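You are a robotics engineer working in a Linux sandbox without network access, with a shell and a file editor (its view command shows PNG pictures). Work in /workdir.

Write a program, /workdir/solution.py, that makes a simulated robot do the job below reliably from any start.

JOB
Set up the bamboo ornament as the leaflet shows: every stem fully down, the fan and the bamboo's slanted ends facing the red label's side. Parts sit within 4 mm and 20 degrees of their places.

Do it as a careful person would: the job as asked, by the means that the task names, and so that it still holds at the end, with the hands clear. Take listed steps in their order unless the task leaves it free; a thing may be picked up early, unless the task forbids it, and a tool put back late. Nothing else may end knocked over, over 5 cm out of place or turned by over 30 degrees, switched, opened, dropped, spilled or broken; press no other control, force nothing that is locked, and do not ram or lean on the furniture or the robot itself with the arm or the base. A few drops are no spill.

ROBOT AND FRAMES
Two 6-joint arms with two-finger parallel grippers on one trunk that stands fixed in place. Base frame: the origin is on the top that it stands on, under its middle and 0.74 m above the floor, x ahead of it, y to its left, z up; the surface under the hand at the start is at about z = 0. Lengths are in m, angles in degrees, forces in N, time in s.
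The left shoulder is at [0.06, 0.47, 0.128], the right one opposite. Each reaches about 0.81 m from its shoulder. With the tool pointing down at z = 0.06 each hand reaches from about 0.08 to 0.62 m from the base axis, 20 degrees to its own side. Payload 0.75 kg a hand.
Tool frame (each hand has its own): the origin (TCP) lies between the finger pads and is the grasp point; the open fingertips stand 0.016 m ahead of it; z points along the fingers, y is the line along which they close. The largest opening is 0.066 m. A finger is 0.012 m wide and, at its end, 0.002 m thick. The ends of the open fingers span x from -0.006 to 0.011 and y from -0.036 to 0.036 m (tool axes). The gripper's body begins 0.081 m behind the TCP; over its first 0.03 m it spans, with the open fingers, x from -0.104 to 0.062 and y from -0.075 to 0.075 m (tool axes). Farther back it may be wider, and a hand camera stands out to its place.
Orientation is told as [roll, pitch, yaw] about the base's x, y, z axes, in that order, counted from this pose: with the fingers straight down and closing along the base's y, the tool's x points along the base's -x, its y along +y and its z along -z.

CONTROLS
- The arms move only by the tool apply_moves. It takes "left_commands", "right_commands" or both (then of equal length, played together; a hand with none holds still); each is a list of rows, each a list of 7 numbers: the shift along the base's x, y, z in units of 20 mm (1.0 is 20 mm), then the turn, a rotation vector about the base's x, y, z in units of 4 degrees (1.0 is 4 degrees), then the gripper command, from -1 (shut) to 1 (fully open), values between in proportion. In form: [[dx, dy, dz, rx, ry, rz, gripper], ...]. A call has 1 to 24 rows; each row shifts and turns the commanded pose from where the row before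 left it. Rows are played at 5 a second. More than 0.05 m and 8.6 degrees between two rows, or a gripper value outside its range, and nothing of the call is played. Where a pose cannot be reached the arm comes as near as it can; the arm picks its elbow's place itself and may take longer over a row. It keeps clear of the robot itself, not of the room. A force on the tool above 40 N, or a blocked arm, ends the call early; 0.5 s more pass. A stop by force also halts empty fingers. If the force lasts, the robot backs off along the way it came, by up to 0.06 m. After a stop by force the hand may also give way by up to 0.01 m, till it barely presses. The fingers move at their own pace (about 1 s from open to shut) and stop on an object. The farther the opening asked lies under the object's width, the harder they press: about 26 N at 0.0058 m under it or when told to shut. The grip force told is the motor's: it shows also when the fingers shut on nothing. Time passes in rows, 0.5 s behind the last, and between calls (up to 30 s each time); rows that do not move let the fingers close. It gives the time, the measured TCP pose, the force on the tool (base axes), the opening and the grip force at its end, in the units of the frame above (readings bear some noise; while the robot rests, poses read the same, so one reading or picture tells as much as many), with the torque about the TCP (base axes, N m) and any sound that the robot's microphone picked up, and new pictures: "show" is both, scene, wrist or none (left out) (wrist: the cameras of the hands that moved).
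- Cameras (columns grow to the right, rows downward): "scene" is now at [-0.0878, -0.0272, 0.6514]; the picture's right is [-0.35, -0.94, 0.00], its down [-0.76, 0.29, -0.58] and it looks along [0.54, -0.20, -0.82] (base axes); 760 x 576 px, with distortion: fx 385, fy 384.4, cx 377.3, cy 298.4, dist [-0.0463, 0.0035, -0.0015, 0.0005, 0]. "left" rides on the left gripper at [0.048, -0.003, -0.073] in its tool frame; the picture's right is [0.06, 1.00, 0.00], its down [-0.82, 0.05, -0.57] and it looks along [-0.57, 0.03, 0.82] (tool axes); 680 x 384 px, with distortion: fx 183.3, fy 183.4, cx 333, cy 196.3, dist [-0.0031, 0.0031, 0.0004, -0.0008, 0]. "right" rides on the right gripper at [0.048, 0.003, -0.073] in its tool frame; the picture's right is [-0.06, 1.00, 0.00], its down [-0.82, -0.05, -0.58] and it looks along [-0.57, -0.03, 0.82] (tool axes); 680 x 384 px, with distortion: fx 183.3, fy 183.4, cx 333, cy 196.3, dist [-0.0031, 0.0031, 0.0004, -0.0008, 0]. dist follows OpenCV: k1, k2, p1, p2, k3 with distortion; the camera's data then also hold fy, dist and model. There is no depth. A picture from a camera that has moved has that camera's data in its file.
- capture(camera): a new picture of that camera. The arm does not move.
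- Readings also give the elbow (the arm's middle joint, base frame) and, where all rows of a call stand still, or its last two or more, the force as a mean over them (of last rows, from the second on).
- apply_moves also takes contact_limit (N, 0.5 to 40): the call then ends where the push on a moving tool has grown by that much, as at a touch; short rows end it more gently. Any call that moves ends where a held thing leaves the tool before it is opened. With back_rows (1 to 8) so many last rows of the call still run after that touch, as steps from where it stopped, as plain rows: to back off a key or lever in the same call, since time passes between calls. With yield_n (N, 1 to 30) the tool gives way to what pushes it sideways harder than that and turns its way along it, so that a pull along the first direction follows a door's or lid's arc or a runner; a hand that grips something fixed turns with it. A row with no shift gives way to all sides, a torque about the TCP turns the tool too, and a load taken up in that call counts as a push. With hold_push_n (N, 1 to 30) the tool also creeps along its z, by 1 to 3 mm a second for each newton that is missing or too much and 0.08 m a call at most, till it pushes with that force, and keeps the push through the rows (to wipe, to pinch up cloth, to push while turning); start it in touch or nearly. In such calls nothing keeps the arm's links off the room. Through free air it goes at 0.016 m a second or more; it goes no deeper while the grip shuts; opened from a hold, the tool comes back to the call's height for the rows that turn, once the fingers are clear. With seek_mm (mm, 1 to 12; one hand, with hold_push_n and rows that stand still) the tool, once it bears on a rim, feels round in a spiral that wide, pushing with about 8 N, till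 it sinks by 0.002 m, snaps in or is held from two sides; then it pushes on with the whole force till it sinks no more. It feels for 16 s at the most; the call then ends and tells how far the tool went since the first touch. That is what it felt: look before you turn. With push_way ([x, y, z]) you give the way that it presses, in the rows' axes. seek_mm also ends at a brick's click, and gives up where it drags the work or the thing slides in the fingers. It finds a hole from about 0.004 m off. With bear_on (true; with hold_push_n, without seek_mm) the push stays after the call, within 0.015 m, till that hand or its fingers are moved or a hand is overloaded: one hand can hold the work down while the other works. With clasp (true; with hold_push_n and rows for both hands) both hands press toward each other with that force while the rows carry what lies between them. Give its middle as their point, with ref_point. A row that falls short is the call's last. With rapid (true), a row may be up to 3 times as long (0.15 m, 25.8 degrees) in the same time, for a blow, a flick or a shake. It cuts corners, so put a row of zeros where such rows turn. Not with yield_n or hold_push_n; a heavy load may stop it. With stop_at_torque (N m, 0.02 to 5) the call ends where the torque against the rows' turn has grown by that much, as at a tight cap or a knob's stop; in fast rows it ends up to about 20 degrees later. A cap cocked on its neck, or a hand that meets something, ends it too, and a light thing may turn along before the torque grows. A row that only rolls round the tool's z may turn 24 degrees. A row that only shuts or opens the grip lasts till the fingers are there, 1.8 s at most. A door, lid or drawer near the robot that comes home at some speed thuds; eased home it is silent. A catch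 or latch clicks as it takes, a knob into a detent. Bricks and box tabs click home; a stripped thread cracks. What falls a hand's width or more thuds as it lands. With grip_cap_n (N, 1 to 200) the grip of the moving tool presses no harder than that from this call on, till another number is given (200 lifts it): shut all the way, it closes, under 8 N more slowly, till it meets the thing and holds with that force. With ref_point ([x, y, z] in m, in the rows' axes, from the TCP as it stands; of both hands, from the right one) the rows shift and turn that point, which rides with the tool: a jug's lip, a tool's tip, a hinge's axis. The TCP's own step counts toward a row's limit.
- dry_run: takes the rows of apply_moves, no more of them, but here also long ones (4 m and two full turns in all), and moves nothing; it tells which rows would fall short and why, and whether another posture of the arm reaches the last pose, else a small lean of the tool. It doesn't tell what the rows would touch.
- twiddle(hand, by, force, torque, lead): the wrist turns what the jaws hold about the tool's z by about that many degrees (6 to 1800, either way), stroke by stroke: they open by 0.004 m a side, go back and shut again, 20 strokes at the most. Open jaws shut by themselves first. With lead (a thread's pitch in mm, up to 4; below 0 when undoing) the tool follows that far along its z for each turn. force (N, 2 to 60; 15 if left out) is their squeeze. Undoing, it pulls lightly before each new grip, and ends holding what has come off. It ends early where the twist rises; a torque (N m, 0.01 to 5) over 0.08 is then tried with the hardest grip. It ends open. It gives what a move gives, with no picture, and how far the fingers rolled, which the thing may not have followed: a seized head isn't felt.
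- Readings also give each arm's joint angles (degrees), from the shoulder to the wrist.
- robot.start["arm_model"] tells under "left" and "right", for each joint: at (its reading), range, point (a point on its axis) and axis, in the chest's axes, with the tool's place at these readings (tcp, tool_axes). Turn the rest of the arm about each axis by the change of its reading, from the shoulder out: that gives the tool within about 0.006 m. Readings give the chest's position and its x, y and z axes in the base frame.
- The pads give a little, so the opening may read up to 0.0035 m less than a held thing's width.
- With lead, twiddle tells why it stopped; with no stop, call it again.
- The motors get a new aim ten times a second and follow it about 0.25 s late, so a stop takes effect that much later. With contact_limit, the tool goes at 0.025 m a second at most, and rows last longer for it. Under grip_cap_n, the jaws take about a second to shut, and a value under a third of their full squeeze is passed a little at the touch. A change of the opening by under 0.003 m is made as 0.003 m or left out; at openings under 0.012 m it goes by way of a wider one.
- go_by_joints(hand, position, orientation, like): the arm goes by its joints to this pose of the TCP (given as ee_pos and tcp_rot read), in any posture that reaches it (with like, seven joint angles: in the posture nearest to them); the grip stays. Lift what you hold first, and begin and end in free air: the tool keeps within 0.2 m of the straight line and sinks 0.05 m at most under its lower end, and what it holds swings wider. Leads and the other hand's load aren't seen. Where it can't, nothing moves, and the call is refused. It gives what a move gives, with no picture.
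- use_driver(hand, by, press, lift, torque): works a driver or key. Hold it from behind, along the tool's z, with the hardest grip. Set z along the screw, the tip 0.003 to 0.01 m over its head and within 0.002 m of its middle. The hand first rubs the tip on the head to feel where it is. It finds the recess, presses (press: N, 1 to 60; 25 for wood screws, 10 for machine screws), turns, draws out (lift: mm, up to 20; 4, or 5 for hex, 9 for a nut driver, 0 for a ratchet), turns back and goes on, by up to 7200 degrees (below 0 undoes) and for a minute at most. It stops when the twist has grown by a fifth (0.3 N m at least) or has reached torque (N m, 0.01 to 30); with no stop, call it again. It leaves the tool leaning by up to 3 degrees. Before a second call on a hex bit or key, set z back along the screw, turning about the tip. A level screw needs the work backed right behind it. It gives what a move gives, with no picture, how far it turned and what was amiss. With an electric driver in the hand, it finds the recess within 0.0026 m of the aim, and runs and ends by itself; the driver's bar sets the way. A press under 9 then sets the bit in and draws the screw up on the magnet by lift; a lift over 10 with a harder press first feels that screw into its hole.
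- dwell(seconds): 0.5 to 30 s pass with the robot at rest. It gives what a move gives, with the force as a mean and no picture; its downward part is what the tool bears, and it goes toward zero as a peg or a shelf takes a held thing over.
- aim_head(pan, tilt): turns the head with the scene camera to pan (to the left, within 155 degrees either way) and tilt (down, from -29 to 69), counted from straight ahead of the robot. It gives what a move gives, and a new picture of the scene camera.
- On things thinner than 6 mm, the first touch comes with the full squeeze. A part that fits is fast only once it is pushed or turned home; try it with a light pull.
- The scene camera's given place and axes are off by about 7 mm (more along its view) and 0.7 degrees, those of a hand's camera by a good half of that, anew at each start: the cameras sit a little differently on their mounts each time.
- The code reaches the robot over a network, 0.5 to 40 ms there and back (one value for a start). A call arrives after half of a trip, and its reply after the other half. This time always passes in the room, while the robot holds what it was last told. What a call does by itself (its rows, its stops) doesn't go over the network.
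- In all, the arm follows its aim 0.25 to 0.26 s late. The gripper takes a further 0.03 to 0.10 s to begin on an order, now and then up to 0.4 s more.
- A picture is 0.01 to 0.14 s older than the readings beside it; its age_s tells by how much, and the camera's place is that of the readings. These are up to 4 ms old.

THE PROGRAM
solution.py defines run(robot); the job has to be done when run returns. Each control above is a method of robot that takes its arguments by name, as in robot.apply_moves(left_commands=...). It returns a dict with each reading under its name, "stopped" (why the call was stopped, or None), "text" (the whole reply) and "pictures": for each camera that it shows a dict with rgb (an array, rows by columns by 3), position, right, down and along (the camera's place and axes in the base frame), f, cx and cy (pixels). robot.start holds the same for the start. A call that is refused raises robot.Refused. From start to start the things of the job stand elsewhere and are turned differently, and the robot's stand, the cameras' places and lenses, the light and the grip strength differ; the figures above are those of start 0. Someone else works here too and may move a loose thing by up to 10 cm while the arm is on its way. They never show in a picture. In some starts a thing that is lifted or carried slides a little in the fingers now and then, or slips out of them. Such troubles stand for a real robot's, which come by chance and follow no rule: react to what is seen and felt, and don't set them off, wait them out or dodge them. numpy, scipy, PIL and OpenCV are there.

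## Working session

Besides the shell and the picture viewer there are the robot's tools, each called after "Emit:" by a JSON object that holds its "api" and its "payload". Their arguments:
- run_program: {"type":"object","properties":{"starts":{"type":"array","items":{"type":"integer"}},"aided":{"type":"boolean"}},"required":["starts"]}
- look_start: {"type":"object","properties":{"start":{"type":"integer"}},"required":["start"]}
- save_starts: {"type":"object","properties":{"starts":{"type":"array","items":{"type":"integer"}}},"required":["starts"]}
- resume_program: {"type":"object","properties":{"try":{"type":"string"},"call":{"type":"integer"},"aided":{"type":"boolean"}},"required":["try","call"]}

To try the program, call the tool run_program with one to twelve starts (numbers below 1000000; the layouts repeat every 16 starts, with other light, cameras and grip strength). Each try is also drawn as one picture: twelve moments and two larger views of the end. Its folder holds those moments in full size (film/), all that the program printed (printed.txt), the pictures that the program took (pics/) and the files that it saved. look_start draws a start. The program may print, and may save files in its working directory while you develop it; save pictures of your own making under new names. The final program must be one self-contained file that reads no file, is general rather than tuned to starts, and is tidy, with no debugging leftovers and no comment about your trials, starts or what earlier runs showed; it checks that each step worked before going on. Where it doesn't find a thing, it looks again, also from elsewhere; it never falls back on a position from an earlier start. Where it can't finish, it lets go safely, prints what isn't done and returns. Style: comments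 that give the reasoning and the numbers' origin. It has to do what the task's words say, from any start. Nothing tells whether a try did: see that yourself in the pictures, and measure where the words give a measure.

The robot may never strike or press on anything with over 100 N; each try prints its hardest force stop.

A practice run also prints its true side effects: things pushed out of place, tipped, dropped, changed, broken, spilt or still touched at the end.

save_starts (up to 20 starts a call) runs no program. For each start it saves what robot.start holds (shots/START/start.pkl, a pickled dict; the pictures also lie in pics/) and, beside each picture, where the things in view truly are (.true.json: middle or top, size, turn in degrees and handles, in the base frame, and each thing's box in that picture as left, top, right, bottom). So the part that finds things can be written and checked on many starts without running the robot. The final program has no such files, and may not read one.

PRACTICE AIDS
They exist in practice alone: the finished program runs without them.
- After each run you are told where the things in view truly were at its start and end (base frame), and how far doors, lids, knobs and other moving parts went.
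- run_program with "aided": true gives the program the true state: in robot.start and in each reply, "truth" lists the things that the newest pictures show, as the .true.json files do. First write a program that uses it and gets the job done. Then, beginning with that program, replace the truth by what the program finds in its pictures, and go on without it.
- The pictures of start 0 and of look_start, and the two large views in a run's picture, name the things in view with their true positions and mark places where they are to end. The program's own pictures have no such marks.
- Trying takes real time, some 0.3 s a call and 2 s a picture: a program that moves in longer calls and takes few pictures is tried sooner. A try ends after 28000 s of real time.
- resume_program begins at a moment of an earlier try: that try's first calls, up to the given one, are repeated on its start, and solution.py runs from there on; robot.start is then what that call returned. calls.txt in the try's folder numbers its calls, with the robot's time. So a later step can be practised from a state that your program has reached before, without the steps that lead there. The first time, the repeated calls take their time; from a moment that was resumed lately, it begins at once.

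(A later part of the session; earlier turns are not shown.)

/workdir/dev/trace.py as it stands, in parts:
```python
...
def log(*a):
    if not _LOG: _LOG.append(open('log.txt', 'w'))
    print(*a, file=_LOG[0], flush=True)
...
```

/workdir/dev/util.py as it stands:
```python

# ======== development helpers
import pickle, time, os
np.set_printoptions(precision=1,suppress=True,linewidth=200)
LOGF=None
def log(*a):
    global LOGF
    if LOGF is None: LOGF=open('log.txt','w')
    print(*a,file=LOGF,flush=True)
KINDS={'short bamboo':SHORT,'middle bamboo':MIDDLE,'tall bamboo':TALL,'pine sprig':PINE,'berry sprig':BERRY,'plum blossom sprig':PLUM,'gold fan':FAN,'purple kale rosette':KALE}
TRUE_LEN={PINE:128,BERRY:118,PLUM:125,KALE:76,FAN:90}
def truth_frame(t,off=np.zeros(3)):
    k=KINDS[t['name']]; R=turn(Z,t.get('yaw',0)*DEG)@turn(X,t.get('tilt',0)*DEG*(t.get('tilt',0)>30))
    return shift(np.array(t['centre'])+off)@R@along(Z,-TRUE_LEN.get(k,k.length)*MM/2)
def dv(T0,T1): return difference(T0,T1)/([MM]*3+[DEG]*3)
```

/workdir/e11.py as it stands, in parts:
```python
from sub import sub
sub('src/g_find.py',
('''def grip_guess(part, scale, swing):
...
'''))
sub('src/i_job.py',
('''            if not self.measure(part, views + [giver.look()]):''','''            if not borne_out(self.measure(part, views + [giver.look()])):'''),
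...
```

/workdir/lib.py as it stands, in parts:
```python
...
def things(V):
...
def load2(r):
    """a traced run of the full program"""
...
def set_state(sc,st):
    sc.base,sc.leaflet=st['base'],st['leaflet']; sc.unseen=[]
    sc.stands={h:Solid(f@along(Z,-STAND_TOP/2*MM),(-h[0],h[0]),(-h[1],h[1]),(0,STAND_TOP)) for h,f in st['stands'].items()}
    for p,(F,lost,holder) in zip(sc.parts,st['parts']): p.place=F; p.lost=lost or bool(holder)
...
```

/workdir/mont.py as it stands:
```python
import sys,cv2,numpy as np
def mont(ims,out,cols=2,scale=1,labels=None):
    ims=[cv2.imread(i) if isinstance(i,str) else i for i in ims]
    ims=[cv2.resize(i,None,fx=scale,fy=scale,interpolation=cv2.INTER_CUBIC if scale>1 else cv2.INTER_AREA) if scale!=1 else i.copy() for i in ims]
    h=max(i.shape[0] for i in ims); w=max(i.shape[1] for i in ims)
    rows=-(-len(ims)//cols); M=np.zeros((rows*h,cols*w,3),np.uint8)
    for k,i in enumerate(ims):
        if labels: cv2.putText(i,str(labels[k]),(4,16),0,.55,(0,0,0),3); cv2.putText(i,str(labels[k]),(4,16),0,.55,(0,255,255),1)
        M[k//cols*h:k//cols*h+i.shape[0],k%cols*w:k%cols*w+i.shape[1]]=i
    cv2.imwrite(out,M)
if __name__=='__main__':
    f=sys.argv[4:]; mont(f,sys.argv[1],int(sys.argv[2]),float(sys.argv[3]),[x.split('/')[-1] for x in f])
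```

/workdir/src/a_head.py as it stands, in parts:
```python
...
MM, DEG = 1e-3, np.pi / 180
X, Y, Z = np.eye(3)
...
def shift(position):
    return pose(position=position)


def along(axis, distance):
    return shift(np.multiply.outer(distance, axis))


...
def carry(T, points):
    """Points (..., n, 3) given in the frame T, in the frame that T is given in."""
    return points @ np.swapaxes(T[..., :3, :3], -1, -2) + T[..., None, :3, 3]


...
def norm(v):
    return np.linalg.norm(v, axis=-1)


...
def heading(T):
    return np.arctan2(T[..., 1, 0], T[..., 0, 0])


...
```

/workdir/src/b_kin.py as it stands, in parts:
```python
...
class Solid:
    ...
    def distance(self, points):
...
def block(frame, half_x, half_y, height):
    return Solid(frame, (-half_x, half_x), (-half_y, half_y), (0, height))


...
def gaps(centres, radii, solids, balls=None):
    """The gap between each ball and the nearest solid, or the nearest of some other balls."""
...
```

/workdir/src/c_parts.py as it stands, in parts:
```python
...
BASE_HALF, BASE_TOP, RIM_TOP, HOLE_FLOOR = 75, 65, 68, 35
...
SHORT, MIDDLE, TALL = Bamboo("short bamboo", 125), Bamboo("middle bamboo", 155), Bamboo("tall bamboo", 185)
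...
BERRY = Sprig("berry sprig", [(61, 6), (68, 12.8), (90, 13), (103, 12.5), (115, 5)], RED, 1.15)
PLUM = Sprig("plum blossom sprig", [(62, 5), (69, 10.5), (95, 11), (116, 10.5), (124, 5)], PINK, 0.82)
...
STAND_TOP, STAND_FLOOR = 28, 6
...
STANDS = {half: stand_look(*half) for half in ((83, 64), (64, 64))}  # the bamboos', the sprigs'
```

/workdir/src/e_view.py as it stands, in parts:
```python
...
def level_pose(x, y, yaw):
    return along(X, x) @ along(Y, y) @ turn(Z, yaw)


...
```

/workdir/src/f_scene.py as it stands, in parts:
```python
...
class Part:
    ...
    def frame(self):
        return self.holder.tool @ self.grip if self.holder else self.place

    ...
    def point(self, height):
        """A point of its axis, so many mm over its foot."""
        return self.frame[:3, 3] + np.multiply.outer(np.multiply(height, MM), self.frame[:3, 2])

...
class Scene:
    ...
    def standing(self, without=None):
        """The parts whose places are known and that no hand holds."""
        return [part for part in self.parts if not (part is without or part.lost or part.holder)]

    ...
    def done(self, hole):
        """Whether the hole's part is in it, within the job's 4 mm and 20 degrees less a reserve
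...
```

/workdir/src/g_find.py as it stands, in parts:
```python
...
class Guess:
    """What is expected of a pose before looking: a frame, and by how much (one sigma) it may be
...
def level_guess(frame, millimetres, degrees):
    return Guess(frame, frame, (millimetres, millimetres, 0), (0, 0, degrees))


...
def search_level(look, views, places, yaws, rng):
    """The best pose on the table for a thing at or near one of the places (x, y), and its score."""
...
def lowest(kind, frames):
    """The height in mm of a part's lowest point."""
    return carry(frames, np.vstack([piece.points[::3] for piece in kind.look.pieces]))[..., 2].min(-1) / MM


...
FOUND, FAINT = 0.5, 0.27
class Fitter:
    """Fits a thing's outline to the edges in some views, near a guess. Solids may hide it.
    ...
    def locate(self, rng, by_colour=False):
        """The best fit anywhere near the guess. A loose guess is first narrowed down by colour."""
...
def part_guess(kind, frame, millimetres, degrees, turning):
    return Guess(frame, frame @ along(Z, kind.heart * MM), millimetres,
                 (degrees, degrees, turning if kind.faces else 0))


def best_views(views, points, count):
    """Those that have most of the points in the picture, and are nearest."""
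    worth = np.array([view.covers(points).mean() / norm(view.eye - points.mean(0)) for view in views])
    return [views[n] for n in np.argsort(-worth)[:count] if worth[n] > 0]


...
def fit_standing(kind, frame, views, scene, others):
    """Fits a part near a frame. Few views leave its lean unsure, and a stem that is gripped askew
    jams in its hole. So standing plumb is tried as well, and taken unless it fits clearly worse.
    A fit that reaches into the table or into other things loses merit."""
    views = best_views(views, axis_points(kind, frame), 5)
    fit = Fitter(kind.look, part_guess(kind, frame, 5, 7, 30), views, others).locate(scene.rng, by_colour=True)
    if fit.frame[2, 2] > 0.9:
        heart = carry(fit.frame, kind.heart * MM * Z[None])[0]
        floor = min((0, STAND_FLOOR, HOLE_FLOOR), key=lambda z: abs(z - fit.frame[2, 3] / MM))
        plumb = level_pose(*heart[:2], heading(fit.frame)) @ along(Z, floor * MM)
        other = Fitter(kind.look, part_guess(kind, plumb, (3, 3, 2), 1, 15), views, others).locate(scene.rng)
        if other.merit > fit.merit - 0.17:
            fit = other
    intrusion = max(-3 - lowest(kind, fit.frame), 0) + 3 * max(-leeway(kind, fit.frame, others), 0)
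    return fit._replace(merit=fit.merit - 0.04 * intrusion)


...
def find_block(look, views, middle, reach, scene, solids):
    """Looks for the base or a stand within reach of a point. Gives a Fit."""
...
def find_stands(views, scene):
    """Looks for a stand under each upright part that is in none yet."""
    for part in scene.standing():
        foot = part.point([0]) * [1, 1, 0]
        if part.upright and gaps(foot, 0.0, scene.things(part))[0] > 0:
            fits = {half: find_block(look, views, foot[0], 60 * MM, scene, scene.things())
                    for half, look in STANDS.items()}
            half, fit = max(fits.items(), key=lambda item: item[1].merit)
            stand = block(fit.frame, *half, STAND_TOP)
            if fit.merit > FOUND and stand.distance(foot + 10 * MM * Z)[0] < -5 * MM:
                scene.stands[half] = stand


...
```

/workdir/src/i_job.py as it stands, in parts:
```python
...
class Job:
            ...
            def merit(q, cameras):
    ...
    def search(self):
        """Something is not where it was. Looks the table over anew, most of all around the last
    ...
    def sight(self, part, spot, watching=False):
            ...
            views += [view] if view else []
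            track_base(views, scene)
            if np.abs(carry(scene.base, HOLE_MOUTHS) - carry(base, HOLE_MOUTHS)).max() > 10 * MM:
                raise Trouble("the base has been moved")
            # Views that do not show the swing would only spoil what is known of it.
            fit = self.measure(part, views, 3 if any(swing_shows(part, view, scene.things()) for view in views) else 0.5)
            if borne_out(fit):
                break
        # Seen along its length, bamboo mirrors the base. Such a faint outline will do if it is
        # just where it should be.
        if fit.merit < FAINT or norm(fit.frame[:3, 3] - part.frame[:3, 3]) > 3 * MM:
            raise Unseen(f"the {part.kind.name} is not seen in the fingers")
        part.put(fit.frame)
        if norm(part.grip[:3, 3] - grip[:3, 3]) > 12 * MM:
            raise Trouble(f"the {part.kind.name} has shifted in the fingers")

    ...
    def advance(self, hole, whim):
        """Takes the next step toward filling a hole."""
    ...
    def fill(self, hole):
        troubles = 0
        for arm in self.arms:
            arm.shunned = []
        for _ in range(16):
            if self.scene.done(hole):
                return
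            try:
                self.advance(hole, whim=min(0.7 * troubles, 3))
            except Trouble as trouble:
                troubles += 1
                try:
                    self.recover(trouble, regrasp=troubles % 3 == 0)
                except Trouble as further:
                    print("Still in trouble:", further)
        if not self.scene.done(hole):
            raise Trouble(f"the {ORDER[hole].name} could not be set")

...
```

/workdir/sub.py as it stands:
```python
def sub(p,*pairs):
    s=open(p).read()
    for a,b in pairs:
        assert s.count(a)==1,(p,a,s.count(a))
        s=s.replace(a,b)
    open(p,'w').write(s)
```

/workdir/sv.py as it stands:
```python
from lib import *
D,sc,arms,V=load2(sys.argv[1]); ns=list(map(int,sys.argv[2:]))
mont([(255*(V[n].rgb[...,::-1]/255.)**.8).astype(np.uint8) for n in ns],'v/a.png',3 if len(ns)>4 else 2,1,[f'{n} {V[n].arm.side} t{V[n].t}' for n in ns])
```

```bash
cd /workdir && cat > t99.py <<'E'
# stands benchmark
from lib import *
R=sys.argv[1:]
for r in R:
    D,sc,arms,V=load2(r); S=[V[i] for i,d in enumerate(D['views']) if d['tag']=='survey']
    n=[i for i,d in enumerate(D['views']) if d['tag'] not in('survey',) and not d['tag'].startswith('take')][0]
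    set_state(sc,D["views"][n]["state"]); sc.stands={}
    th=things(S); o=[]
    for name,half in ('bamboo stand',(83,64)),('sprig stand',(64,64)):
        t=th[name]; c=np.array(t['centre'])
        parts=[p for p in sc.standing() if p.upright and norm(p.point(0)[:2]-c[:2])<.09]
        for p in parts[:2]:
            for h,look in STANDS.items():
                foot=p.point(0)*[1,1,0]; rng=sc.rng
                fr,s=search_level(look,S,foot[:2]+rng.uniform(-.06,.06,(2500,2)),rng.uniform(-np.pi,np.pi,2500),rng)
                vs=best_views(S,carry(fr,look.points[::5]),5); f=Fitter(look,level_guess(fr,5,5),vs,sc.things()).locate(rng)
                o.append('%s%s %d: col %.2f off %.0f -> %.2f/%d off %.0f yaw %.0f'%('*' if h==half else ' ',name[:3],h[0],s,norm(fr[:2,3]-c[:2])/MM,f.merit,f.count,norm(f.frame[:2,3]-c[:2])/MM,(heading(f.frame)/DEG-t['yaw']+45)%90-45))
    print(r); print('\n'.join('   '+x for x in o))
E
python t99.py 020_start114 020_start115 019_start97 020_start112; python sv.py 020_start115 0 1 2 3 4 5 6 7 8
```

```text
020_start114
   *bam 83: col 0.63 off 7 -> 0.68/712 off 1 yaw -0
    bam 64: col 0.70 off 21 -> 0.76/650 off 19 yaw -0
   *bam 83: col 0.63 off 6 -> 0.68/713 off 1 yaw -0
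    bam 64: col 0.69 off 15 -> 0.75/646 off 19 yaw -0
    spr 83: col 0.42 off 14 -> 0.46/739 off 19 yaw 0
   *spr 64: col 0.67 off 6 -> 0.72/676 off 1 yaw 0
    spr 83: col 0.41 off 15 -> 0.46/739 off 19 yaw 0
   *spr 64: col 0.67 off 6 -> 0.72/677 off 1 yaw 0
020_start115
   *bam 83: col 0.65 off 7 -> 0.70/584 off 1 yaw -1
    bam 64: col 0.71 off 22 -> 0.73/579 off 18 yaw -1
   *bam 83: col 0.65 off 7 -> 0.70/584 off 1 yaw -1
    bam 64: col 0.69 off 21 -> 0.74/576 off 18 yaw -1
    spr 83: col 0.04 off 11 -> 0.31/743 off 17 yaw -1
   *spr 64: col 0.25 off 9 -> 0.55/697 off 3 yaw -1
    spr 83: col 0.04 off 17 -> 0.39/681 off 21 yaw -1
   *spr 64: col 0.25 off 9 -> 0.55/696 off 3 yaw -1
019_start97
   *bam 83: col 0.54 off 6 -> 0.77/633 off 8 yaw -0
    bam 64: col 0.61 off 22 -> 0.62/576 off 21 yaw -0
   *bam 83: col 0.54 off 7 -> 0.77/634 off 8 yaw -0
    bam 64: col 0.60 off 22 -> 0.62/579 off 21 yaw -0
    spr 83: col -0.02 off 19 -> 0.36/682 off 20 yaw -0
   *spr 64: col 0.09 off 7 -> 0.40/700 off 9 yaw -0
020_start112
   *bam 83: col 0.70 off 7 -> 0.68/620 off 3 yaw -0
    bam 64: col 0.72 off 23 -> 0.60/540 off 17 yaw -1
   *bam 83: col 0.70 off 7 -> 0.68/617 off 3 yaw -0
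    bam 64: col 0.72 off 23 -> 0.61/543 off 18 yaw -1
    spr 83: col 0.33 off 17 -> 0.55/677 off 21 yaw 0
   *spr 64: col 0.54 off 10 -> 0.76/701 off 3 yaw 0
    spr 83: col 0.33 off 17 -> 0.56/649 off 21 yaw 0
   *spr 64: col 0.55 off 10 -> 0.76/702 off 3 yaw 0
```

View /workdir/v/a.png

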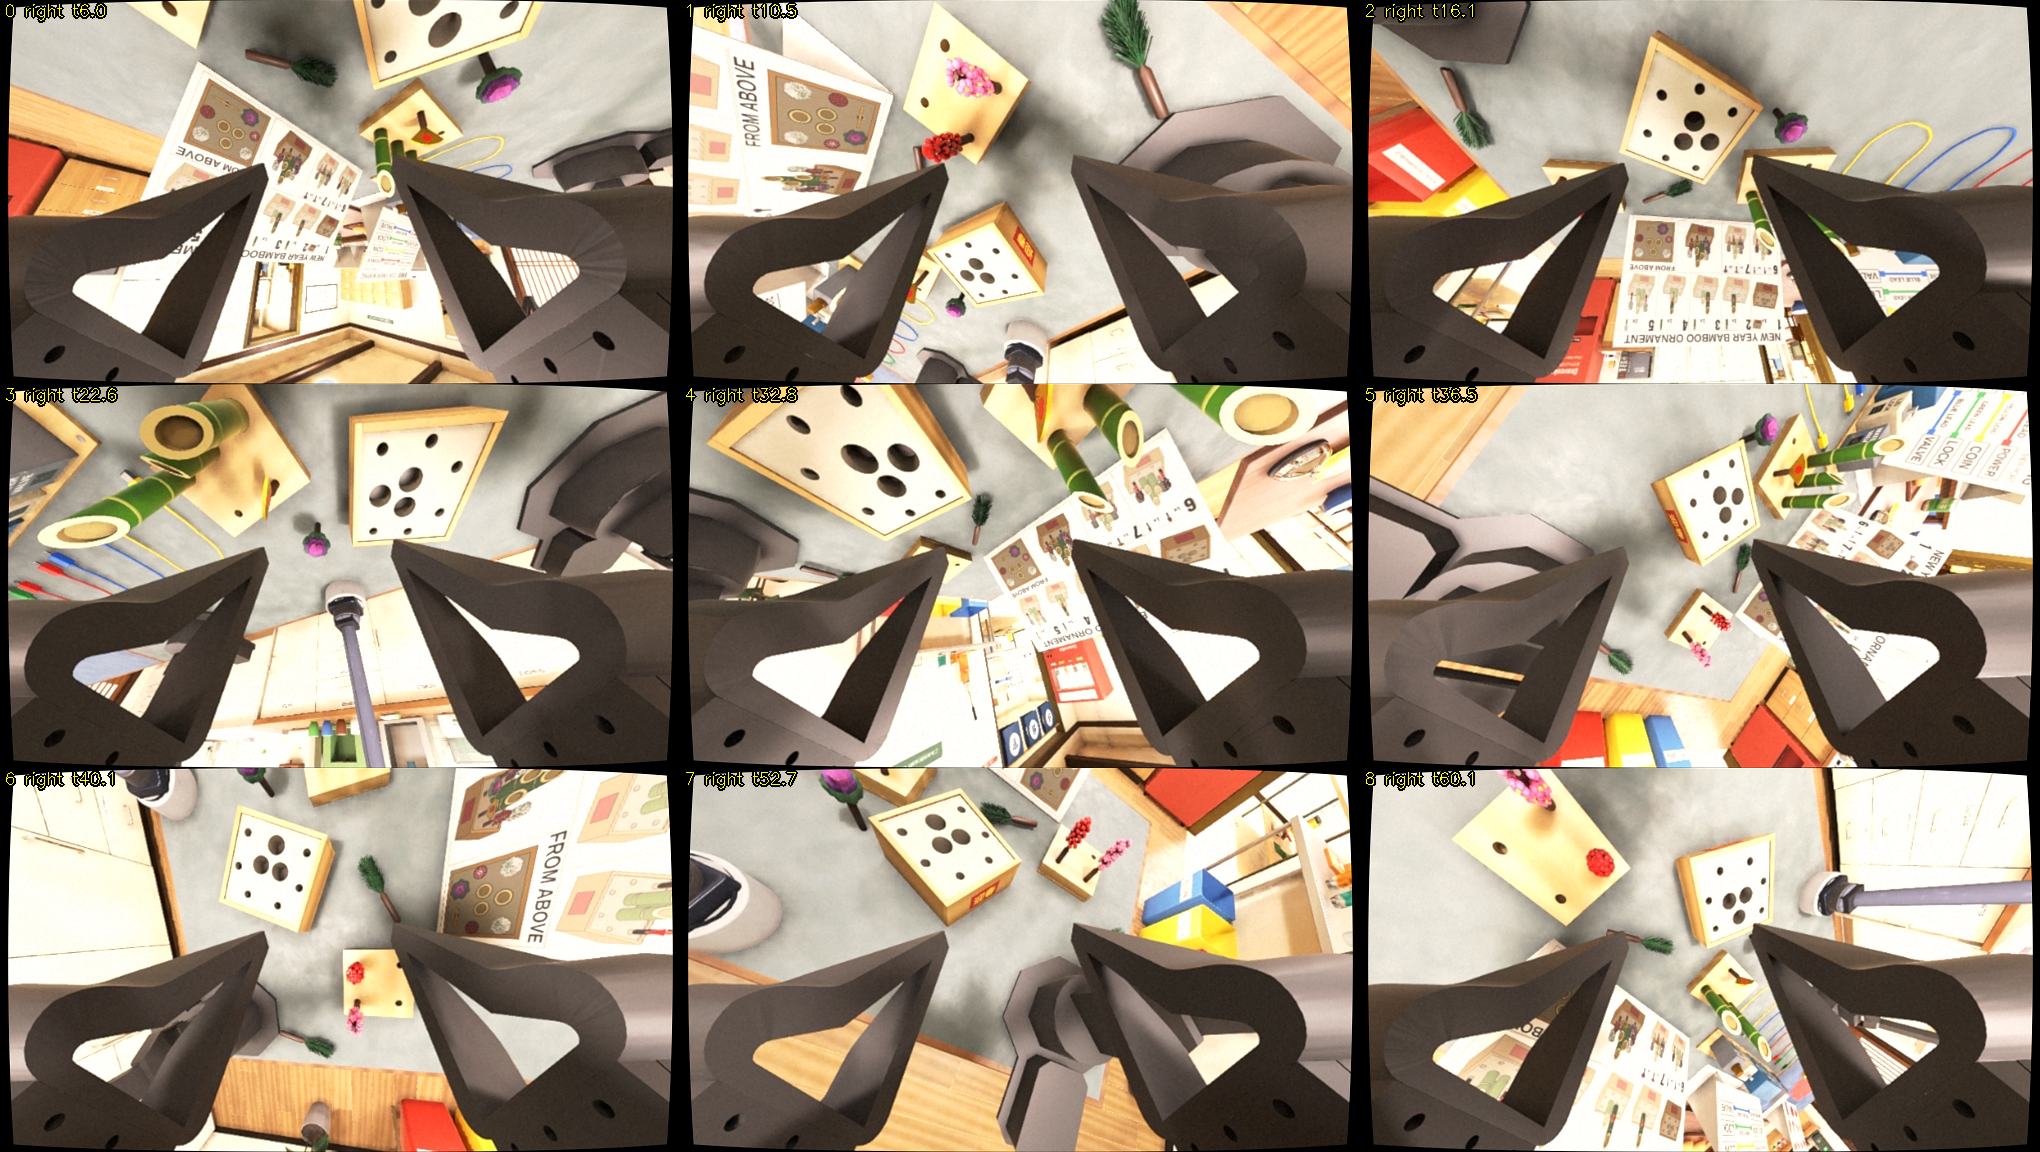

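```bash
cd /workdir && python - <<'E'
from lib import *
for r in '020_start114','020_start115','019_start97','020_start112','020_start116':
    D,sc,arms,V=load2(r); S=[V[i] for i,d in enumerate(D['views']) if d['tag']=='survey']
    th=things(S); print(r,[(n,t['size'],t['yaw']) for n,t in th.items() if 'stand' in n], [(n[:5],np.round(np.array(t['centre'])*1000).tolist()) for n,t in th.items() if n.startswith(('pine','kale'))])
E
cat runs/020_*/log.txt runs/019_*/log.txt | grep " block " | awk '{ if ($4 ~ /\]$/) print $5 }' | awk -F/ '{ if ($2>40) print int($1*10)/10 }' | sort | uniq -c; sed -n 1,60p src/c_parts.py
```

```text
020_start114 [('sprig stand', [0.128, 0.128, 0.028], -78.0), ('bamboo stand', [0.166, 0.128, 0.028], -85.0)] [('pine4', [143.0, -230.0, 15.0]), ('pine5', [413.0, -413.0, 15.0])]
020_start115 [('sprig stand', [0.128, 0.128, 0.028], -91.0), ('bamboo stand', [0.166, 0.128, 0.028], -84.0)] [('pine4', [389.0, -221.0, 15.0]), ('pine5', [230.0, -524.0, 15.0])]
019_start97 [('sprig stand', [0.128, 0.128, 0.028], -97.0), ('bamboo stand', [0.166, 0.128, 0.028], -93.0)] [('pine4', [393.0, -301.0, 15.0]), ('pine5', [161.0, -298.0, 15.0])]
020_start112 [('sprig stand', [0.128, 0.128, 0.028], -92.0), ('bamboo stand', [0.166, 0.128, 0.028], -68.0)] [('pine4', [382.0, -340.0, 15.0]), ('pine5', [135.0, -268.0, 15.0])]
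020_start116 [('sprig stand', [0.128, 0.128, 0.028], -88.0), ('bamboo stand', [0.166, 0.128, 0.028], -90.0)] [('pine4', [302.0, -375.0, 70.0]), ('pine5', [269.0, -461.0, 15.0])]
      4 0.1
      5 0.2
      4 0.3
      2 0.7
# ---------------------------------------------------------------- the ornament
# Sizes in mm, measured on the parts. The base's frame lies on the table under its middle with
# the red label toward -y. A part's frame lies in its foot with z along its stem; the fan and the
# bamboos' slanted ends face its -y, so a part in its place is turned just like the base.
BASE_HALF, BASE_TOP, RIM_TOP, HOLE_FLOOR = 75, 65, 68, 35
HOLE_DEPTH = BASE_TOP - HOLE_FLOOR
STEM, CANE = 5.8, 13.8  # radii of the sprigs' stems and of the bamboos
HOLES = MM * np.array([(17, 5), (-17, 5), (0, 40), (-51, 44), (51, 44),
                       (55, -8), (-55, -8), (28, -46), (-28, -46)])
HOLE_RADII = MM * np.array([14.4] * 3 + [6.4] * 6)
HOLE_MOUTHS = np.c_[HOLES, np.full(len(HOLES), BASE_TOP * MM)]


CUT, BORE = 40, 9.3  # the slanted end's drop from back to front, and the radius of its hollow
STEM_PROFILE = [(0, 4.6), (1.5, STEM), (52, STEM)]


class Kind:
    """A sort of part: a round stem up to the neck, and above it a head of the given radius.
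    `faces` is the number of its sides that may face the label; 0 if that does not matter.
    `holds` lists where the fingers may take it: (height, half its thickness there).
    `plain` is the usual merit of its outline's fit where it stands or lies free."""

    faces, depth, plain = 0, None, 0.75

    def __init__(self, name, length, neck, stem, head, colour):
        self.name, self.length, self.neck, self.stem, self.head = name, length, neck, stem, head
        self.colour, self.look = colour, Look(colour)
        self.heart = (neck + length) / 2  # the middle of what has that colour
        self.holds = [(height, stem) for height in np.r_[neck - 8:14:-13]]

    def add_stem(self, head_colours):
        # Its lowest 30 mm may be in a hole, so wood says nothing there.
        self.look.add_round_patches(0, [(0, STEM), (30, STEM)], 4, BROWN, head_colours | WOOD)
        self.look.add_round_patches(0, [(30, STEM), (52, STEM)], 5, BROWN, head_colours)
        self.look.add_piece(np.vstack([ring(r, z) for z, r in STEM_PROFILE]), 0.15, BROWN | DARK)

    def stem_balls(self):
        return [(0, 0, z, self.stem) for z in np.arange(self.stem, self.neck, self.stem + 3)]


class Bamboo(Kind):
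    faces = 1

    def __init__(self, name, length):
        super().__init__(name, length, length - CUT, CANE, CANE, GREEN)
        self.heart = length / 2 - 5
        self.holds = [(height, CANE) for height in np.r_[self.neck + 1:14:-14]]
        slope, middle = 1.48, length - CUT / 2
        normal = unit(np.array([0, -slope, 1]))
        waist = (self.neck + 15) / 2
        self.look.add_round_patches(0, [(0, CANE), (30, CANE)], 4, GREEN, WOOD | PALE)
        self.look.add_round_patches(0, [(30, CANE), (waist, CANE)], 5, GREEN)
        self.look.add_round_patches(1, [(waist, CANE), (self.neck - 10, CANE)], 5, GREEN)
        self.look.add_round_patches(2, [(self.neck - 10, CANE), (length, CANE)], 10, GREEN,
                                    keep=lambda p: p[:, 2] < middle + slope * p[:, 1] - 2)
        self.look.add_patches(2, ring(11.6, middle, 14, slope), 60 * normal, WOOD | PALE)
        self.look.add_patches(2, ring(5.5, middle, 6, slope), 60 * normal, WOOD | BROWN | PRINT, DARK)
        self.look.add_around(ring(CANE + 8, 45, 5), ring(8, length + 2, 6, slope), ring(8, length + 15, 6))
        rim = ring(CANE, middle, 24, slope)
```

```bash
cd /workdir && grep " block \[[0-9]*\] " runs/020_*/log.txt runs/019_*/log.txt | cut -c1-130 | awk -F/ '$4+0>40 || 1' | head -30; grep -c "stand has come" runs/0[12]*/printed.txt | grep -v ":0"; cat dev/trace.py | head -120
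```

```text
runs/020_start112/log.txt:      fit#68 block [19] 0.60/15  [-0.1  0.   0.   0.   0.  -0.1] 
runs/020_start112/log.txt:      fit#75 block [29] 1.06/76  [-0.3 -0.1  0.   0.   0.  -0.1] 
runs/020_start112/log.txt:      fit#85 block [39] 0.00/0  [0. 0. 0. 0. 0. 0.] 
runs/020_start112/log.txt:      fit#134 block [75] 1.09/100  [0.4 0.7 0.  0.  0.  0.4] 
runs/020_start112/log.txt:      fit#150 block [85] 1.01/90  [1.  1.  0.  0.  0.  0.3] 
runs/020_start112/log.txt:      fit#157 block [95] 1.15/88  [ 1.9 -2.1  0.   0.   0.  -0.5] 
runs/020_start113/log.txt:      fit#60 block [16] 0.59/42  [-0.1 -0.6  0.   0.   0.  -0.2] 
runs/020_start113/log.txt:      fit#67 block [26] 1.05/72  [ 0.  -0.4  0.   0.   0.  -0.3] 
runs/020_start113/log.txt:      fit#74 block [36] 0.00/0  [0. 0. 0. 0. 0. 0.] 
runs/020_start113/log.txt:      fit#75 block [38] 0.12/42  [ 2.8  1.4  0.   0.   0.  -0.7] 
runs/020_start113/log.txt:      fit#115 block [72] 1.01/109  [-1.8 -1.   0.   0.   0.  -0.2] 
runs/020_start113/log.txt:      fit#125 block [82] 0.57/130  [-2.4 -0.8  0.   0.   0.   0.2] 
runs/020_start113/log.txt:      fit#132 block [92] 0.61/89  [ 1.  -0.6  0.   0.   0.  -0.2] 
runs/020_start114/log.txt:      fit#137 block [74] 0.95/111  [ 0.3 -0.5  0.   0.   0.   0. ] 
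runs/020_start114/log.txt:      fit#153 block [84] 0.82/102  [0.9 0.1 0.  0.  0.  0. ] 
runs/020_start115/log.txt:      fit#118 block [72] 1.04/107  [-1.6  0.1  0.   0.   0.   0.6] 
runs/020_start115/log.txt:      fit#128 block [82] 0.73/104  [-2.3 -0.   0.   0.   0.   0.2] 
runs/020_start115/log.txt:      fit#210 block [129] 0.33/40  [-0.1 -2.9  0.   0.   0.   4.4] 
runs/020_start116/log.txt:      fit#61 block [17] 0.66/39  [-1.5 -0.7  0.   0.   0.  -0. ] 
runs/020_start116/log.txt:      fit#71 block [27] 1.39/70  [-0.4 -0.3  0.   0.   0.  -0.2] 
runs/020_start116/log.txt:      fit#90 block [37] 1.02/20  [-0.2 -0.   0.   0.   0.  -0.4] 
runs/020_start116/log.txt:      fit#123 block [59] 1.16/120  [ 1.3 -1.   0.   0.   0.  -0.6] 
runs/020_start116/log.txt:      fit#155 block [81] 1.22/87  [ 0.8 -2.4  0.   0.   0.  -0. ] 
runs/020_start116/log.txt:      fit#168 block [91] 1.23/109  [ 1.3 -2.5  0.   0.   0.  -0.3] 
runs/020_start116/log.txt:      fit#175 block [101] 1.18/92  [ 0.5 -0.2  0.   0.   0.  -0.6] 
runs/020_start117/log.txt:      fit#71 block [19] 1.25/37  [ 0.3 -0.8  0.   0.   0.  -0.1] 
runs/020_start117/log.txt:      fit#78 block [29] 1.47/72  [-0.5  0.1  0.   0.   0.  -0.2] 
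runs/020_start117/log.txt:      fit#94 block [39] 1.02/52  [-0.1 -1.4  0.   0.   0.  -0.1] 
runs/020_start117/log.txt:      fit#163 block [78] 1.11/109  [-0.9  0.1  0.   0.   0.  -0.1] 
runs/020_start117/log.txt:      fit#179 block [88] 1.39/114  [-1.5 -0.8  0.   0.   0.   0.2] 


# ======== development trace (not part of the final program)
import pickle, time, os, functools, traceback
np.set_printoptions(precision=1, suppress=True, linewidth=250)
_LOG = []
def log(*a):
    if not _LOG: _LOG.append(open('log.txt', 'w'))
    print(*a, file=_LOG[0], flush=True)
_T = dict(views=[], moves=[], fits=[], time=0, truth=[], job=None, depth=0, calls=0)
_NAMES = {'purple kale rosette': 'kale rosette'}
def dv(a, b): return difference(a, b) / ([MM] * 3 + [DEG] * 3)
def _state(sc):
    return dict(base=sc.base, leaflet=sc.leaflet, stands={h: s.frame for h, s in sc.stands.items()},
                parts=[(None if p.frame is None else p.frame.copy(), p.lost, p.holder and p.holder.side) for p in sc.parts])
_call = Arm.call
def _call2(self, control, **k):
    r = _call(self, control, **k); _T['time'] = r['time']; _T['calls'] += 1
    if r.get('truth'): _T['truth'] = r['truth']
    if r.get('heard'): log('   HEARD', r['heard'], r['time'], 'call', _T['calls'])
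    if r.get('stopped'): log('   STOPPED', r['stopped'], r['time'], 'call', _T['calls'], self.width, self.force)
    _T['reply'] = r; _T['moves'].append((self.side, k.get(self.side + '_commands'), self.reading, self.force, self.width, r['time'], r['stopped'], _T.get('tag'), self.load and self.load.kind.name))
    return r
Arm.call = _call2
_vinit = View.__init__
def _vinit2(self, arm, reply):
    _vinit(self, arm, reply); self.n = len(_T['views'])
    _T['views'].append(dict(tag=_T.get('tag', ''), side=arm.side, reading=self.reading, opening=self.opening, screen=self.screen, call=_T['calls'],
                            jpg=cv2.imencode('.png', self.raw)[1], truth=reply.get('truth'), t=reply['time'], state=_state(arm.scene)))
View.__init__ = _vinit2
def _truth_of(part):
    sc = _T['job'].scene
    c = [t for t in _T['truth'] if _NAMES.get(t['name'], t['name']) == part.kind.name]
    b = [t for t in _T['truth'] if t['name'] == 'ornament base']
    if b: _T['off'] = sc.base[:3, 3] - np.array(b[0]['centre']) * [1, 1, 0]
    if not c or part.frame is None or 'off' not in _T: return ''
    L = {PINE: 128, BERRY: 118, PLUM: 125, KALE: 76}.get(part.kind, part.kind.length)
    mine = part.point(L / 2); t = min(c, key=lambda t: norm(t['centre'] + _T['off'] - mine))
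    return 'TRUE %s tilt %s/%.0f yaw %s/%.0f' % ((t['centre'] + _T['off'] - mine) / MM, t.get('tilt'), np.arccos(part.frame[2, 2]) / DEG, t.get('yaw'), heading(part.frame) / DEG)
_locate = Fitter.locate
def _locate2(self, rng, by_colour=False):
    f = _locate(self, rng, by_colour); guess, views = self.guess, self.views
    name = next((k.name for k in ORDER if k.look is self.look), 'block')
    _T['fits'].append(dict(name=name, views=[getattr(v, 'n', -1) for v in views], cams=[v.camera for v in views], guess=guess.frame, pivot=guess.pivot, spread=guess.spread, frame=f.frame, support=f.merit, tag=_T.get('tag')))
    if _T.get('tag') not in ('take_stock', 'survey'):
        extra = ''
        if _T.get('part') is not None and _T['part'].kind.look is self.look:
            p = _T['part']; q = Part(p.kind, f.frame); extra = _truth_of(q)
            if not p.holder: extra += ' col %.2f' % agreement(self.look, f.frame[None], views, [v.sees(carry(f.frame, self.look.points), self.solids) for v in views])[0]
        log('      fit#%d' % (len(_T['fits']) - 1), name[:5], [getattr(v, 'n', -1) for v in views], '%.2f/%d' % (f.merit, f.count), 'BLIND' * bool(0.4 * DEG < guess.spread[4] < 0.6 * DEG), f.steps * guess.spread / ([MM] * 3 + [DEG] * 3), extra)
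    return f
Fitter.locate = _locate2
_jfit = Job.fit
def _jfit2(self, part, *a, **k):
    _T['part'] = part
    try: return _jfit(self, part, *a, **k)
    finally: _T['part'] = None
Job.fit = _jfit2
_find_part = find_part
def find_part(kind, hint, views, scene):
    f = _find_part(kind, hint, views, scene)
    log('    find', kind.name, len(views), f and '%.2f/%d' % (f.merit, f.count), f and f.frame[:3, 3] / MM, f and f.frame[:3, 2])
    return f
_calibrate = calibrate
def calibrate(arms, s):
    r = _calibrate(arms, s); _T['cal'] = r[1]; return r
_track = track_base
def track_base(views, scene):
    b = scene.base; r = _track(views, scene); d = dv(b, scene.base)[[0, 1, 5]]
    if not r or np.abs(d).max() > 1: log('      base', r, d)
    return r
def _wrap(cls, name, before=None, after=None):
    f = getattr(cls, name)
    @functools.wraps(f)
    def g(self, *a, **k):
        old = _T.get('tag'); 
        if before: _T['tag'] = name; log('[%.0f c%d cpu%.0f r%d]' % (_T['time'], _T['calls'], time.process_time(), time.time() % 100000), name, before(self, *a, **k))
        try: r = f(self, *a, **k)
        finally: _T['tag'] = old
        if after: log('    ', name, '->', after(self, r, *a, **k))
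        return r
    setattr(cls, name, g)
def _foot(job, part, mouth): return (part.point(0) - mouth) / MM
def _stock(j):
    return '\n' + '\n'.join('       %s %s %s' % (p.kind.name, 'LOST' if p.lost else '%s %s %.0f' % (p.frame[:3, 3] / MM, p.frame[:3, 2], heading(p.frame) / DEG), '') for p in j.scene.parts) + '\n       stands %s leaflet %s' % ([(h, s.frame[:2, 3] / MM) for h, s in j.scene.stands.items()], j.scene.leaflet is not None and (j.scene.leaflet[:2, 3] / MM, round(heading(j.scene.leaflet) / DEG)))
_wrap(Job, 'survey', lambda j: '', lambda j, r: (_T['cal'].round(2).tolist(), j.scene.base[:2, 3] / MM, heading(j.scene.base) / DEG, [a.errors[:6] / DEG for a in j.arms]))
_wrap(Job, 'take_stock', lambda j, v: len(v), lambda j, r, v: _stock(j))
_wrap(Job, 'search', lambda j: '')
_wrap(Job, 'inspect', lambda j: '', lambda j, r: j.missing())
_wrap(Job, 'fill', lambda j, h: '================ %d %s' % (h, ORDER[h].name))
_wrap(Job, 'pick', lambda j, arm, p, w, a: (arm.side, p.kind.name, 'h%d t%d d%d az%d' % (GRASPS[p.kind].height[w], GRASPS[p.kind].tilt[w], GRASPS[p.kind].depth[w], a * 10), _truth_of(p)),
      lambda j, r, arm, p, w, a: 'width %.1f force %s' % (arm.width / MM, arm.force))
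_wrap(Job, 'insert', lambda j, p, h, t: (p.holder.side, 'turned %.0f' % (t / DEG)))
_wrap(Job, 'hand_over', lambda j, p: '')
_wrap(Job, 'put_down', lambda j, p: '')
_wrap(Job, 'recover', lambda j, t, regrasp: ('TROUBLE', t, [a.width for a in j.arms]))
_wrap(Job, 'sight', None, lambda j, r, p, h, watching=False: 'foot %s axis %s' % (_foot(j, p, h), p.frame[:2, 2] / DEG))
_wrap(Job, 'verify', None, lambda j, r, ps, v: '; '.join('%s %s z %.1f yaw %.0f' % (p.kind.name[:5], 'LOST' if p.lost else '', p.frame[2, 3] / MM - HOLE_FLOOR, wrapped(heading(p.frame) - heading(j.scene.base)) / DEG) for p in ps))
_wrap(Plan, 'first_grasp', None, lambda p, r: 'cost %.1f' % r[0])
_wrap(Plan, 'seating', None, lambda p, r: 'cost %.1f' % r[0])
_lower, _nudge, _settle, _setop = Job.lower, Arm.nudge, Arm.settle, Arm.set_opening
def _lower2(self, part, hole, aside):
    _T['low'] = (self, part, hole); _T['steps'] = []
    try: return _lower(self, part, hole, aside)
    finally: _T['low'] = None; log('     lower', ' '.join(_T['steps']))
def _nudge2(self, offset):
    _nudge(self, offset)
    if _T.get('low'): _T['steps'].append('(%.1f %.1f %.1f|%.1f)' % (*_foot(*_T['low']), self.force[2]))
def _settle2(self, goal, within):
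    a = dv(ORIGIN, inverse(goal) @ self.tool); n = _T['calls']; _settle(self, goal, within)
    log('       settle', a, _T['calls'] - n, dv(ORIGIN, inverse(goal) @ self.tool))
def _setop2(self, o):
    _setop(self, o)
    if o == 0: log('       shut %.1f' % (self.width / MM), _T['reply'][self.side + '_grasp_force'])
Job.lower, Arm.nudge, Arm.settle, Arm.set_opening = _lower2, _nudge2, _settle2, _setop2
_jinit = Job.__init__
def _jinit2(self, robot): _jinit(self, robot); _T['job'] = self
Job.__init__ = _jinit2
_run = run
def run(robot):
```

```bash
cd /workdir && python - <<'E'
import re,glob
rows=[]
for f in sorted(glob.glob('runs/0[12]*/log.txt')):
    if f<'runs/017': continue
    L=open(f).read().split('\n')
    for i,l in enumerate(L):
        m=re.search(r'block \[(\d+)\] ([-\d.]+)/(\d+)',l)
        if m and any('pick ->' in x or 'stand has' in x for x in L[i+1:i+3]): rows.append((float(m[2]),int(m[3]),f[5:-8],m[1]))
r=[x for x in rows if x[1]>40]; print(len(rows),len(r)); print(sorted(r)[:14])
E
grep -l "stand has come" runs/0[12]*/log.txt
```

```text
130 100
[(0.49, 91, '019_start90', '136'), (0.57, 130, '020_start113', '82'), (0.59, 42, '020_start113', '16'), (0.6, 109, '019_start78', '41'), (0.61, 89, '020_start113', '92'), (0.63, 121, '020_start123', '92'), (0.66, 90, '020_start121', '95'), (0.68, 44, '019_start97', '31'), (0.69, 95, '020_start122', '92'), (0.7, 68, '020_start119', '43'), (0.71, 112, '019_start90', '126'), (0.73, 54, '019_start87', '22'), (0.73, 104, '020_start115', '82'), (0.75, 126, '019_start97', '141')]
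```

```bash
cd /workdir && cp -r src src_old9 && sed -n 60,150p src/c_parts.py && grep -n "fit#\|find pine\|first_grasp\|TROUBLE" runs/020_start117/log.txt | sed -n 1,8p | cut -c1-200; grep -n -A12 -m1 "take_stock ->" runs/020_start117/log.txt | grep pine
```

```text
        rim = ring(CANE, middle, 24, slope)
        # Rings along its length keep its sides in the outline where one end is behind the camera.
        tube = np.vstack([ring(CANE - 1.4, 0)] + [ring(CANE - 0.2, z) for z in np.r_[1.5:self.neck:35]])
        self.look.add_piece(np.vstack([tube, rim]), 0.3,
                            np.repeat([GREEN, GREEN | WOOD | PALE], [len(tube), len(rim)]))
        self.look.add_piece(rim, 0.3, WOOD | PALE, normals=normal)
        self.look.add_piece(ring(CANE - 1.4, 0)[::-1], 0.3, WOOD | PALE, normals=-Z)  # the foot is closed and pale
        self.look.add_piece(ring(BORE, middle, 24, slope), 0.2, tint=DARKER, normals=normal)
        for node in np.r_[length - 54:HOLE_DEPTH:-55]:  # light bands, 4 mm wide
            for z, sense in (node - 2, 1), (node + 2, -1):
                self.look.add_piece(ring(CANE, z)[::sense], 0.3, tint=YELLOWER, normals=ring(1, 0)[::sense])

    def solids(self, frame):
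        return [cylinder(frame, CANE, (0, self.length), slant=CUT)]

    def balls(self):
        """(n, 4) in the part's frame, the foot first."""
        return MM * np.array(self.stem_balls() + [(0, 0, self.neck + 2, CANE),
                                                  (0, 4, self.length - 22, 11), (0, 8, self.length - 8, 7)])


class Sprig(Kind):
    """Its head is given as a profile [(z, radius)]."""

    def __init__(self, name, profile, colour, plain, other_colours=0, rough=1.8):
        super().__init__(name, profile[-1][0], profile[0][0], STEM, max(r for _, r in profile), colour)
        self.plain = plain
        self.add_stem(colour | other_colours)
        low, high = profile[1][0] + 4, profile[-2][0] - 5  # where its sides run about parallel
        self.holds += [(height, self.head) for height in np.linspace(low, high, 1 + (high - low) // 10)]
        profile = [(self.neck, 0)] + profile + [(self.length, 0)]
        shade = DARK * (colour == NEEDLES)  # dark needles lose their hue
        self.look.add_round_patches(1, profile[:4], 7, colour | other_colours, shade)
        self.look.add_round_patches(2, profile[3:], 7, colour, other_colours | shade)
        self.look.add_around(ring(self.head + 7, self.heart, 8), ring(6, self.length + 8, 3),
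                             ring(12, self.neck - 10, 3))
        self.look.add_piece(np.vstack([ring(r, z) for z, r in profile[1:-1]]), rough, colour | other_colours)

    def solids(self, frame):
        return [cylinder(frame, STEM, (0, self.neck + 4)),
                cylinder(frame, self.head, (self.neck, self.length), dome=7)]

    def balls(self):
        end = min(self.head, (self.length - self.neck) / 2)
        return MM * np.array(self.stem_balls() + [
            (0, 0, z, self.head) for z in np.linspace(self.neck + end, self.length - end, 4)])


class Fan(Kind):
    """A plate, `depth` thick either way: a sector of 40 mm radius and 86 degrees from the stem's
    top, with a red sun on both faces."""

    faces, depth = 2, 2

    def __init__(self, name):
        super().__init__(name, 90, 56, STEM, 27, GOLD)
        self.add_stem(GOLD | RED)
        self.heart = 76
        self.holds += [(72, self.depth), (80, self.depth)]
        radius, angle = grid([15, 22, 29, 36], np.linspace(-36, 36, 6) * DEG).T
        arc = np.linspace(-43, 43, 9) * DEG
        rim = np.c_[39 * np.sin(arc), 0 * arc, 50 + 39 * np.cos(arc)]
        for side in (-1, 1):
            points = np.c_[radius * np.sin(angle), 0 * angle + 2 * side, 50 + radius * np.cos(angle)]
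            sun = np.hypot(points[:, 0], points[:, 2] - 76) < 7.3
            areas = np.outer(radius * 1.75, side * Y)
            self.look.add_patches(1, points[~sun], areas[~sun], GOLD, RED)
            self.look.add_patches(2, ring(4, 0, 5)[:, [0, 2, 1]] + [0, 2 * side, 76], 30 * side * Y, RED)
        self.look.add_patches(1, rim, 35 * (rim - 50 * Z) / 40, GOLD, WOOD)
        self.look.add_around(rim * 1.2 - 10 * Z, grid([-12, 12], [-12, 12], [76]), ring(18, 52, 4))
        plate = np.vstack([rim, [(-4, 0, 55.5), (4, 0, 55.5)]])
        self.look.add_piece(np.vstack([plate - 1.7 * Y, plate + 1.7 * Y]), 0.5, GOLD)

    def solids(self, frame):
        thick = (-self.depth, self.depth)
        return [cylinder(frame, STEM, (0, self.neck)), Solid(frame, (-16, 16), thick, (self.neck, 90)),
                Solid(frame, (-self.head, self.head), thick, (68, 85))]

    def balls(self):
        return MM * np.array(self.stem_balls() + [(0, 0, 68, 9)]
                             + [(x, 0, 85 - x * x / 60, 6) for x in range(-22, 23, 11)])


SHORT, MIDDLE, TALL = Bamboo("short bamboo", 125), Bamboo("middle bamboo", 155), Bamboo("tall bamboo", 185)
PINE = Sprig("pine sprig", [(60, 4), (78, 12.5), (95, 14), (114, 13.5), (126, 6)], NEEDLES, 1.05)
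BERRY = Sprig("berry sprig", [(61, 6), (68, 12.8), (90, 13), (103, 12.5), (115, 5)], RED, 1.15)
PLUM = Sprig("plum blossom sprig", [(62, 5), (69, 10.5), (95, 11), (116, 10.5), (124, 5)], PINK, 0.82)
KALE = Sprig("kale rosette", [(50, 14.5), (58, 20.7), (66, 21.5), (73, 15.5), (77, 8)], PURPLE, 1.2, NEEDLES, 1.2)
FAN = Fan("gold fan")
ORDER = [SHORT, MIDDLE, TALL, PINE, PINE, BERRY, PLUM, FAN, KALE]  # the leaflet's, and HOLES'

10:    find pine sprig 15 0.96/283 [ 136.5 -202.6   15.5] [ 0.4 -0.9 -0. ]
11:    find pine sprig 15 0.70/186 [  -4.7 -172.9   13.6] [ 1.   0.2 -0. ]
12:    find pine sprig 17 0.74/252 [ 179.2 -126.8    3.2] [-1.  -0.3  0. ]
13:    find pine sprig 18 0.82/243 [ 178.5 -126.1   -0.4] [-1.  -0.3  0.1]
27:     first_grasp -> cost 4.3
29:      fit#69 short [18] 1.05/220  [-1.   0.1  0.7  0.4  0.9 -1.2] TRUE [ 1.1 -0.3  0.2] tilt 0/1 yaw -118.0/-117 col 0.57
33:      fit#70 short [19] 1.00/217  [-0.2  0.1  0.1 -0.2  0.2 -0.1] TRUE [ 1.5 -0.3 -0.3] tilt 0/1 yaw -118.0/-117
34:      fit#71 block [19] 1.25/37  [ 0.3 -0.8  0.   0.   0.  -0.1] 
18-       pine sprig [ 136.3 -202.5   15.3] [ 0.4 -0.9 -0. ] -157 
19-       pine sprig [ 180.2 -126.5    2.8] [-1.  -0.3  0.1] -81 
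```

```bash
cd /workdir && python - <<'E'
from sub import sub
sub('src/g_find.py',
('''    """Fits a part near a frame. Few views leave its lean unsure, and a stem that is gripped askew
    jams in its hole. So standing plumb is tried as well, and taken unless it fits clearly worse.
    A fit that reaches into the table or into other things loses merit."""
''','''    """Fits a part near a frame. Few views leave its lean and its height unsure, and a stem that is
    gripped askew jams in its hole. So it is also tried at rest, standing plumb or lying on the
    table, and taken so unless that fits clearly worse. Reaching into anything costs merit."""
'''),
('''    if fit.frame[2, 2] > 0.9:
        heart = carry(fit.frame, kind.heart * MM * Z[None])[0]
        floor = min((0, STAND_FLOOR, HOLE_FLOOR), key=lambda z: abs(z - fit.frame[2, 3] / MM))
        plumb = level_pose(*heart[:2], heading(fit.frame)) @ along(Z, floor * MM)
        other = Fitter(kind.look, part_guess(kind, plumb, (3, 3, 2), 1, 15), views, others).locate(scene.rng)
        if other.merit > fit.merit - 0.17:
            fit = other
''','''    heart, sunk = carry(fit.frame, kind.heart * MM * Z[None])[0], -lowest(kind, fit.frame)
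    plumb = fit.frame[2, 2] > 0.9
    if plumb or sunk > 2:
        if plumb:
            floor = min((0, STAND_FLOOR, HOLE_FLOOR), key=lambda z: abs(z - fit.frame[2, 3] / MM))
            guess = part_guess(kind, level_pose(*heart[:2], heading(fit.frame)) @ along(Z, floor * MM),
                               (3, 3, 2), 1, 15)
        else:
            guess = Guess(along(Z, sunk * MM) @ fit.frame, shift(heart + sunk * MM * Z), (8, 8, 1), 4)
        other = Fitter(kind.look, guess, views, others).locate(scene.rng, by_colour=not plumb)
        if other.merit > fit.merit - 0.17:
            fit = other
'''),
('''    """Looks for a stand under each upright part that is in none yet."""
    for part in scene.standing():
        foot = part.point([0]) * [1, 1, 0]
        if part.upright and gaps(foot, 0.0, scene.things(part))[0] > 0:
            fits = {half: find_block(look, views, foot[0], 60 * MM, scene, scene.things())
                    for half, look in STANDS.items()}
            half, fit = max(fits.items(), key=lambda item: item[1].merit)
            stand = block(fit.frame, *half, STAND_TOP)
            if fit.merit > FOUND and stand.distance(foot + 10 * MM * Z)[0] < -5 * MM:
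                scene.stands[half] = stand
''','''    """Looks for each stand that is not known yet, under the parts that come in it. As these cannot
    stand by themselves, a faint outline will do."""
    for half, kinds in zip(STANDS, ((SHORT, MIDDLE, TALL), (BERRY, PLUM))):
        for part in scene.standing():
            foot = part.point([0]) * [1, 1, 0]
            if (half not in scene.stands and part.kind in kinds and part.upright
                    and gaps(foot, 0.0, scene.things(part))[0] > 0):
                fit = find_block(STANDS[half], views, foot[0], 60 * MM, scene, scene.things())
                stand = block(fit.frame, *half, STAND_TOP)
                if fit.merit > FAINT and stand.distance(foot + 10 * MM * Z)[0] < -5 * MM:
                    scene.stands[half] = stand
'''))
sub('src/i_job.py',
('''        # Seen along its length, bamboo mirrors the base. Such a faint outline will do if it is
        # just where it should be.
        if fit.merit < FAINT or norm(fit.frame[:3, 3] - part.frame[:3, 3]) > 3 * MM:
''','''        # Seen along its length, bamboo mirrors the base, and little shows of a fan in its hole. A
        # faint or a short outline will do if it is just where it should be.
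        leeway = 6 * MM if fit.merit > FOUND else 3 * MM
        if fit.merit < FAINT or norm(fit.frame[:3, 3] - part.frame[:3, 3]) > leeway:
'''),
('''        for _ in range(16):
            if self.scene.done(hole):
                return
            try:
                self.advance(hole, whim=min(0.7 * troubles, 3))
''','''        for step in range(16):
            if self.scene.done(hole):
                return
            try:
                self.advance(hole, whim=min(0.5 * step, 3))
'''))
E
sed -i 's/        leeway = 6 \* MM if/        limit = 6 * MM if/; s/part.frame\[:3, 3\]) > leeway:/part.frame[:3, 3]) > limit:/' src/i_job.py
python - <<'E'
from lib import *
for r in ['020_start%d'%s for s in range(112,124)]+['019_start97','019_start81','013_start1']:
    D,sc,arms,V=load2(r); S=[V[i] for i,d in enumerate(D['views']) if d['tag']=='survey']
    n=[i for i,d in enumerate(D['views']) if d['tag'] not in('survey',) and not d['tag'].startswith('take')][0]
    set_state(sc,D["views"][n]["state"]); sc.stands={}; th=things(S); find_stands(S,sc)
    print(r,[(h[0],round(norm(s.frame[:2,3]-np.array(th['bamboo stand' if h[0]==83 else 'sprig stand']['centre'][:2]))/MM)) for h,s in sc.stands.items()], 'tilts',[round(np.arccos(p.frame[2,2])/DEG) for p in sc.parts[5:7]])
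E
```

```text
020_start112 [(83, 3), (64, 3)] tilts [0, 0]
020_start113 [(83, 9), (64, 10)] tilts [2, 15]
020_start114 [(83, 1), (64, 1)] tilts [0, 0]
020_start115 [(83, 1), (64, 3)] tilts [0, 0]
020_start116 [(83, 3), (64, 3)] tilts [0, 0]
020_start117 [(83, 4), (64, 2)] tilts [0, 0]
020_start118 [(83, 5), (64, 6)] tilts [0, 0]
020_start119 [(83, 5), (64, 5)] tilts [0, 0]
020_start120 [(83, 2), (64, 2)] tilts [0, 0]
020_start121 [(83, 3), (64, 5)] tilts [0, 0]
020_start122 [(83, 3), (64, 7)] tilts [0, 0]
020_start123 [(83, 4), (64, 3)] tilts [0, 1]
019_start97 [(83, 8), (64, 9)] tilts [6, 44]
019_start81 [(83, 9), (64, 10)] tilts [2, 15]
013_start1 [(83, 9), (64, 9)] tilts [6, 15]
```

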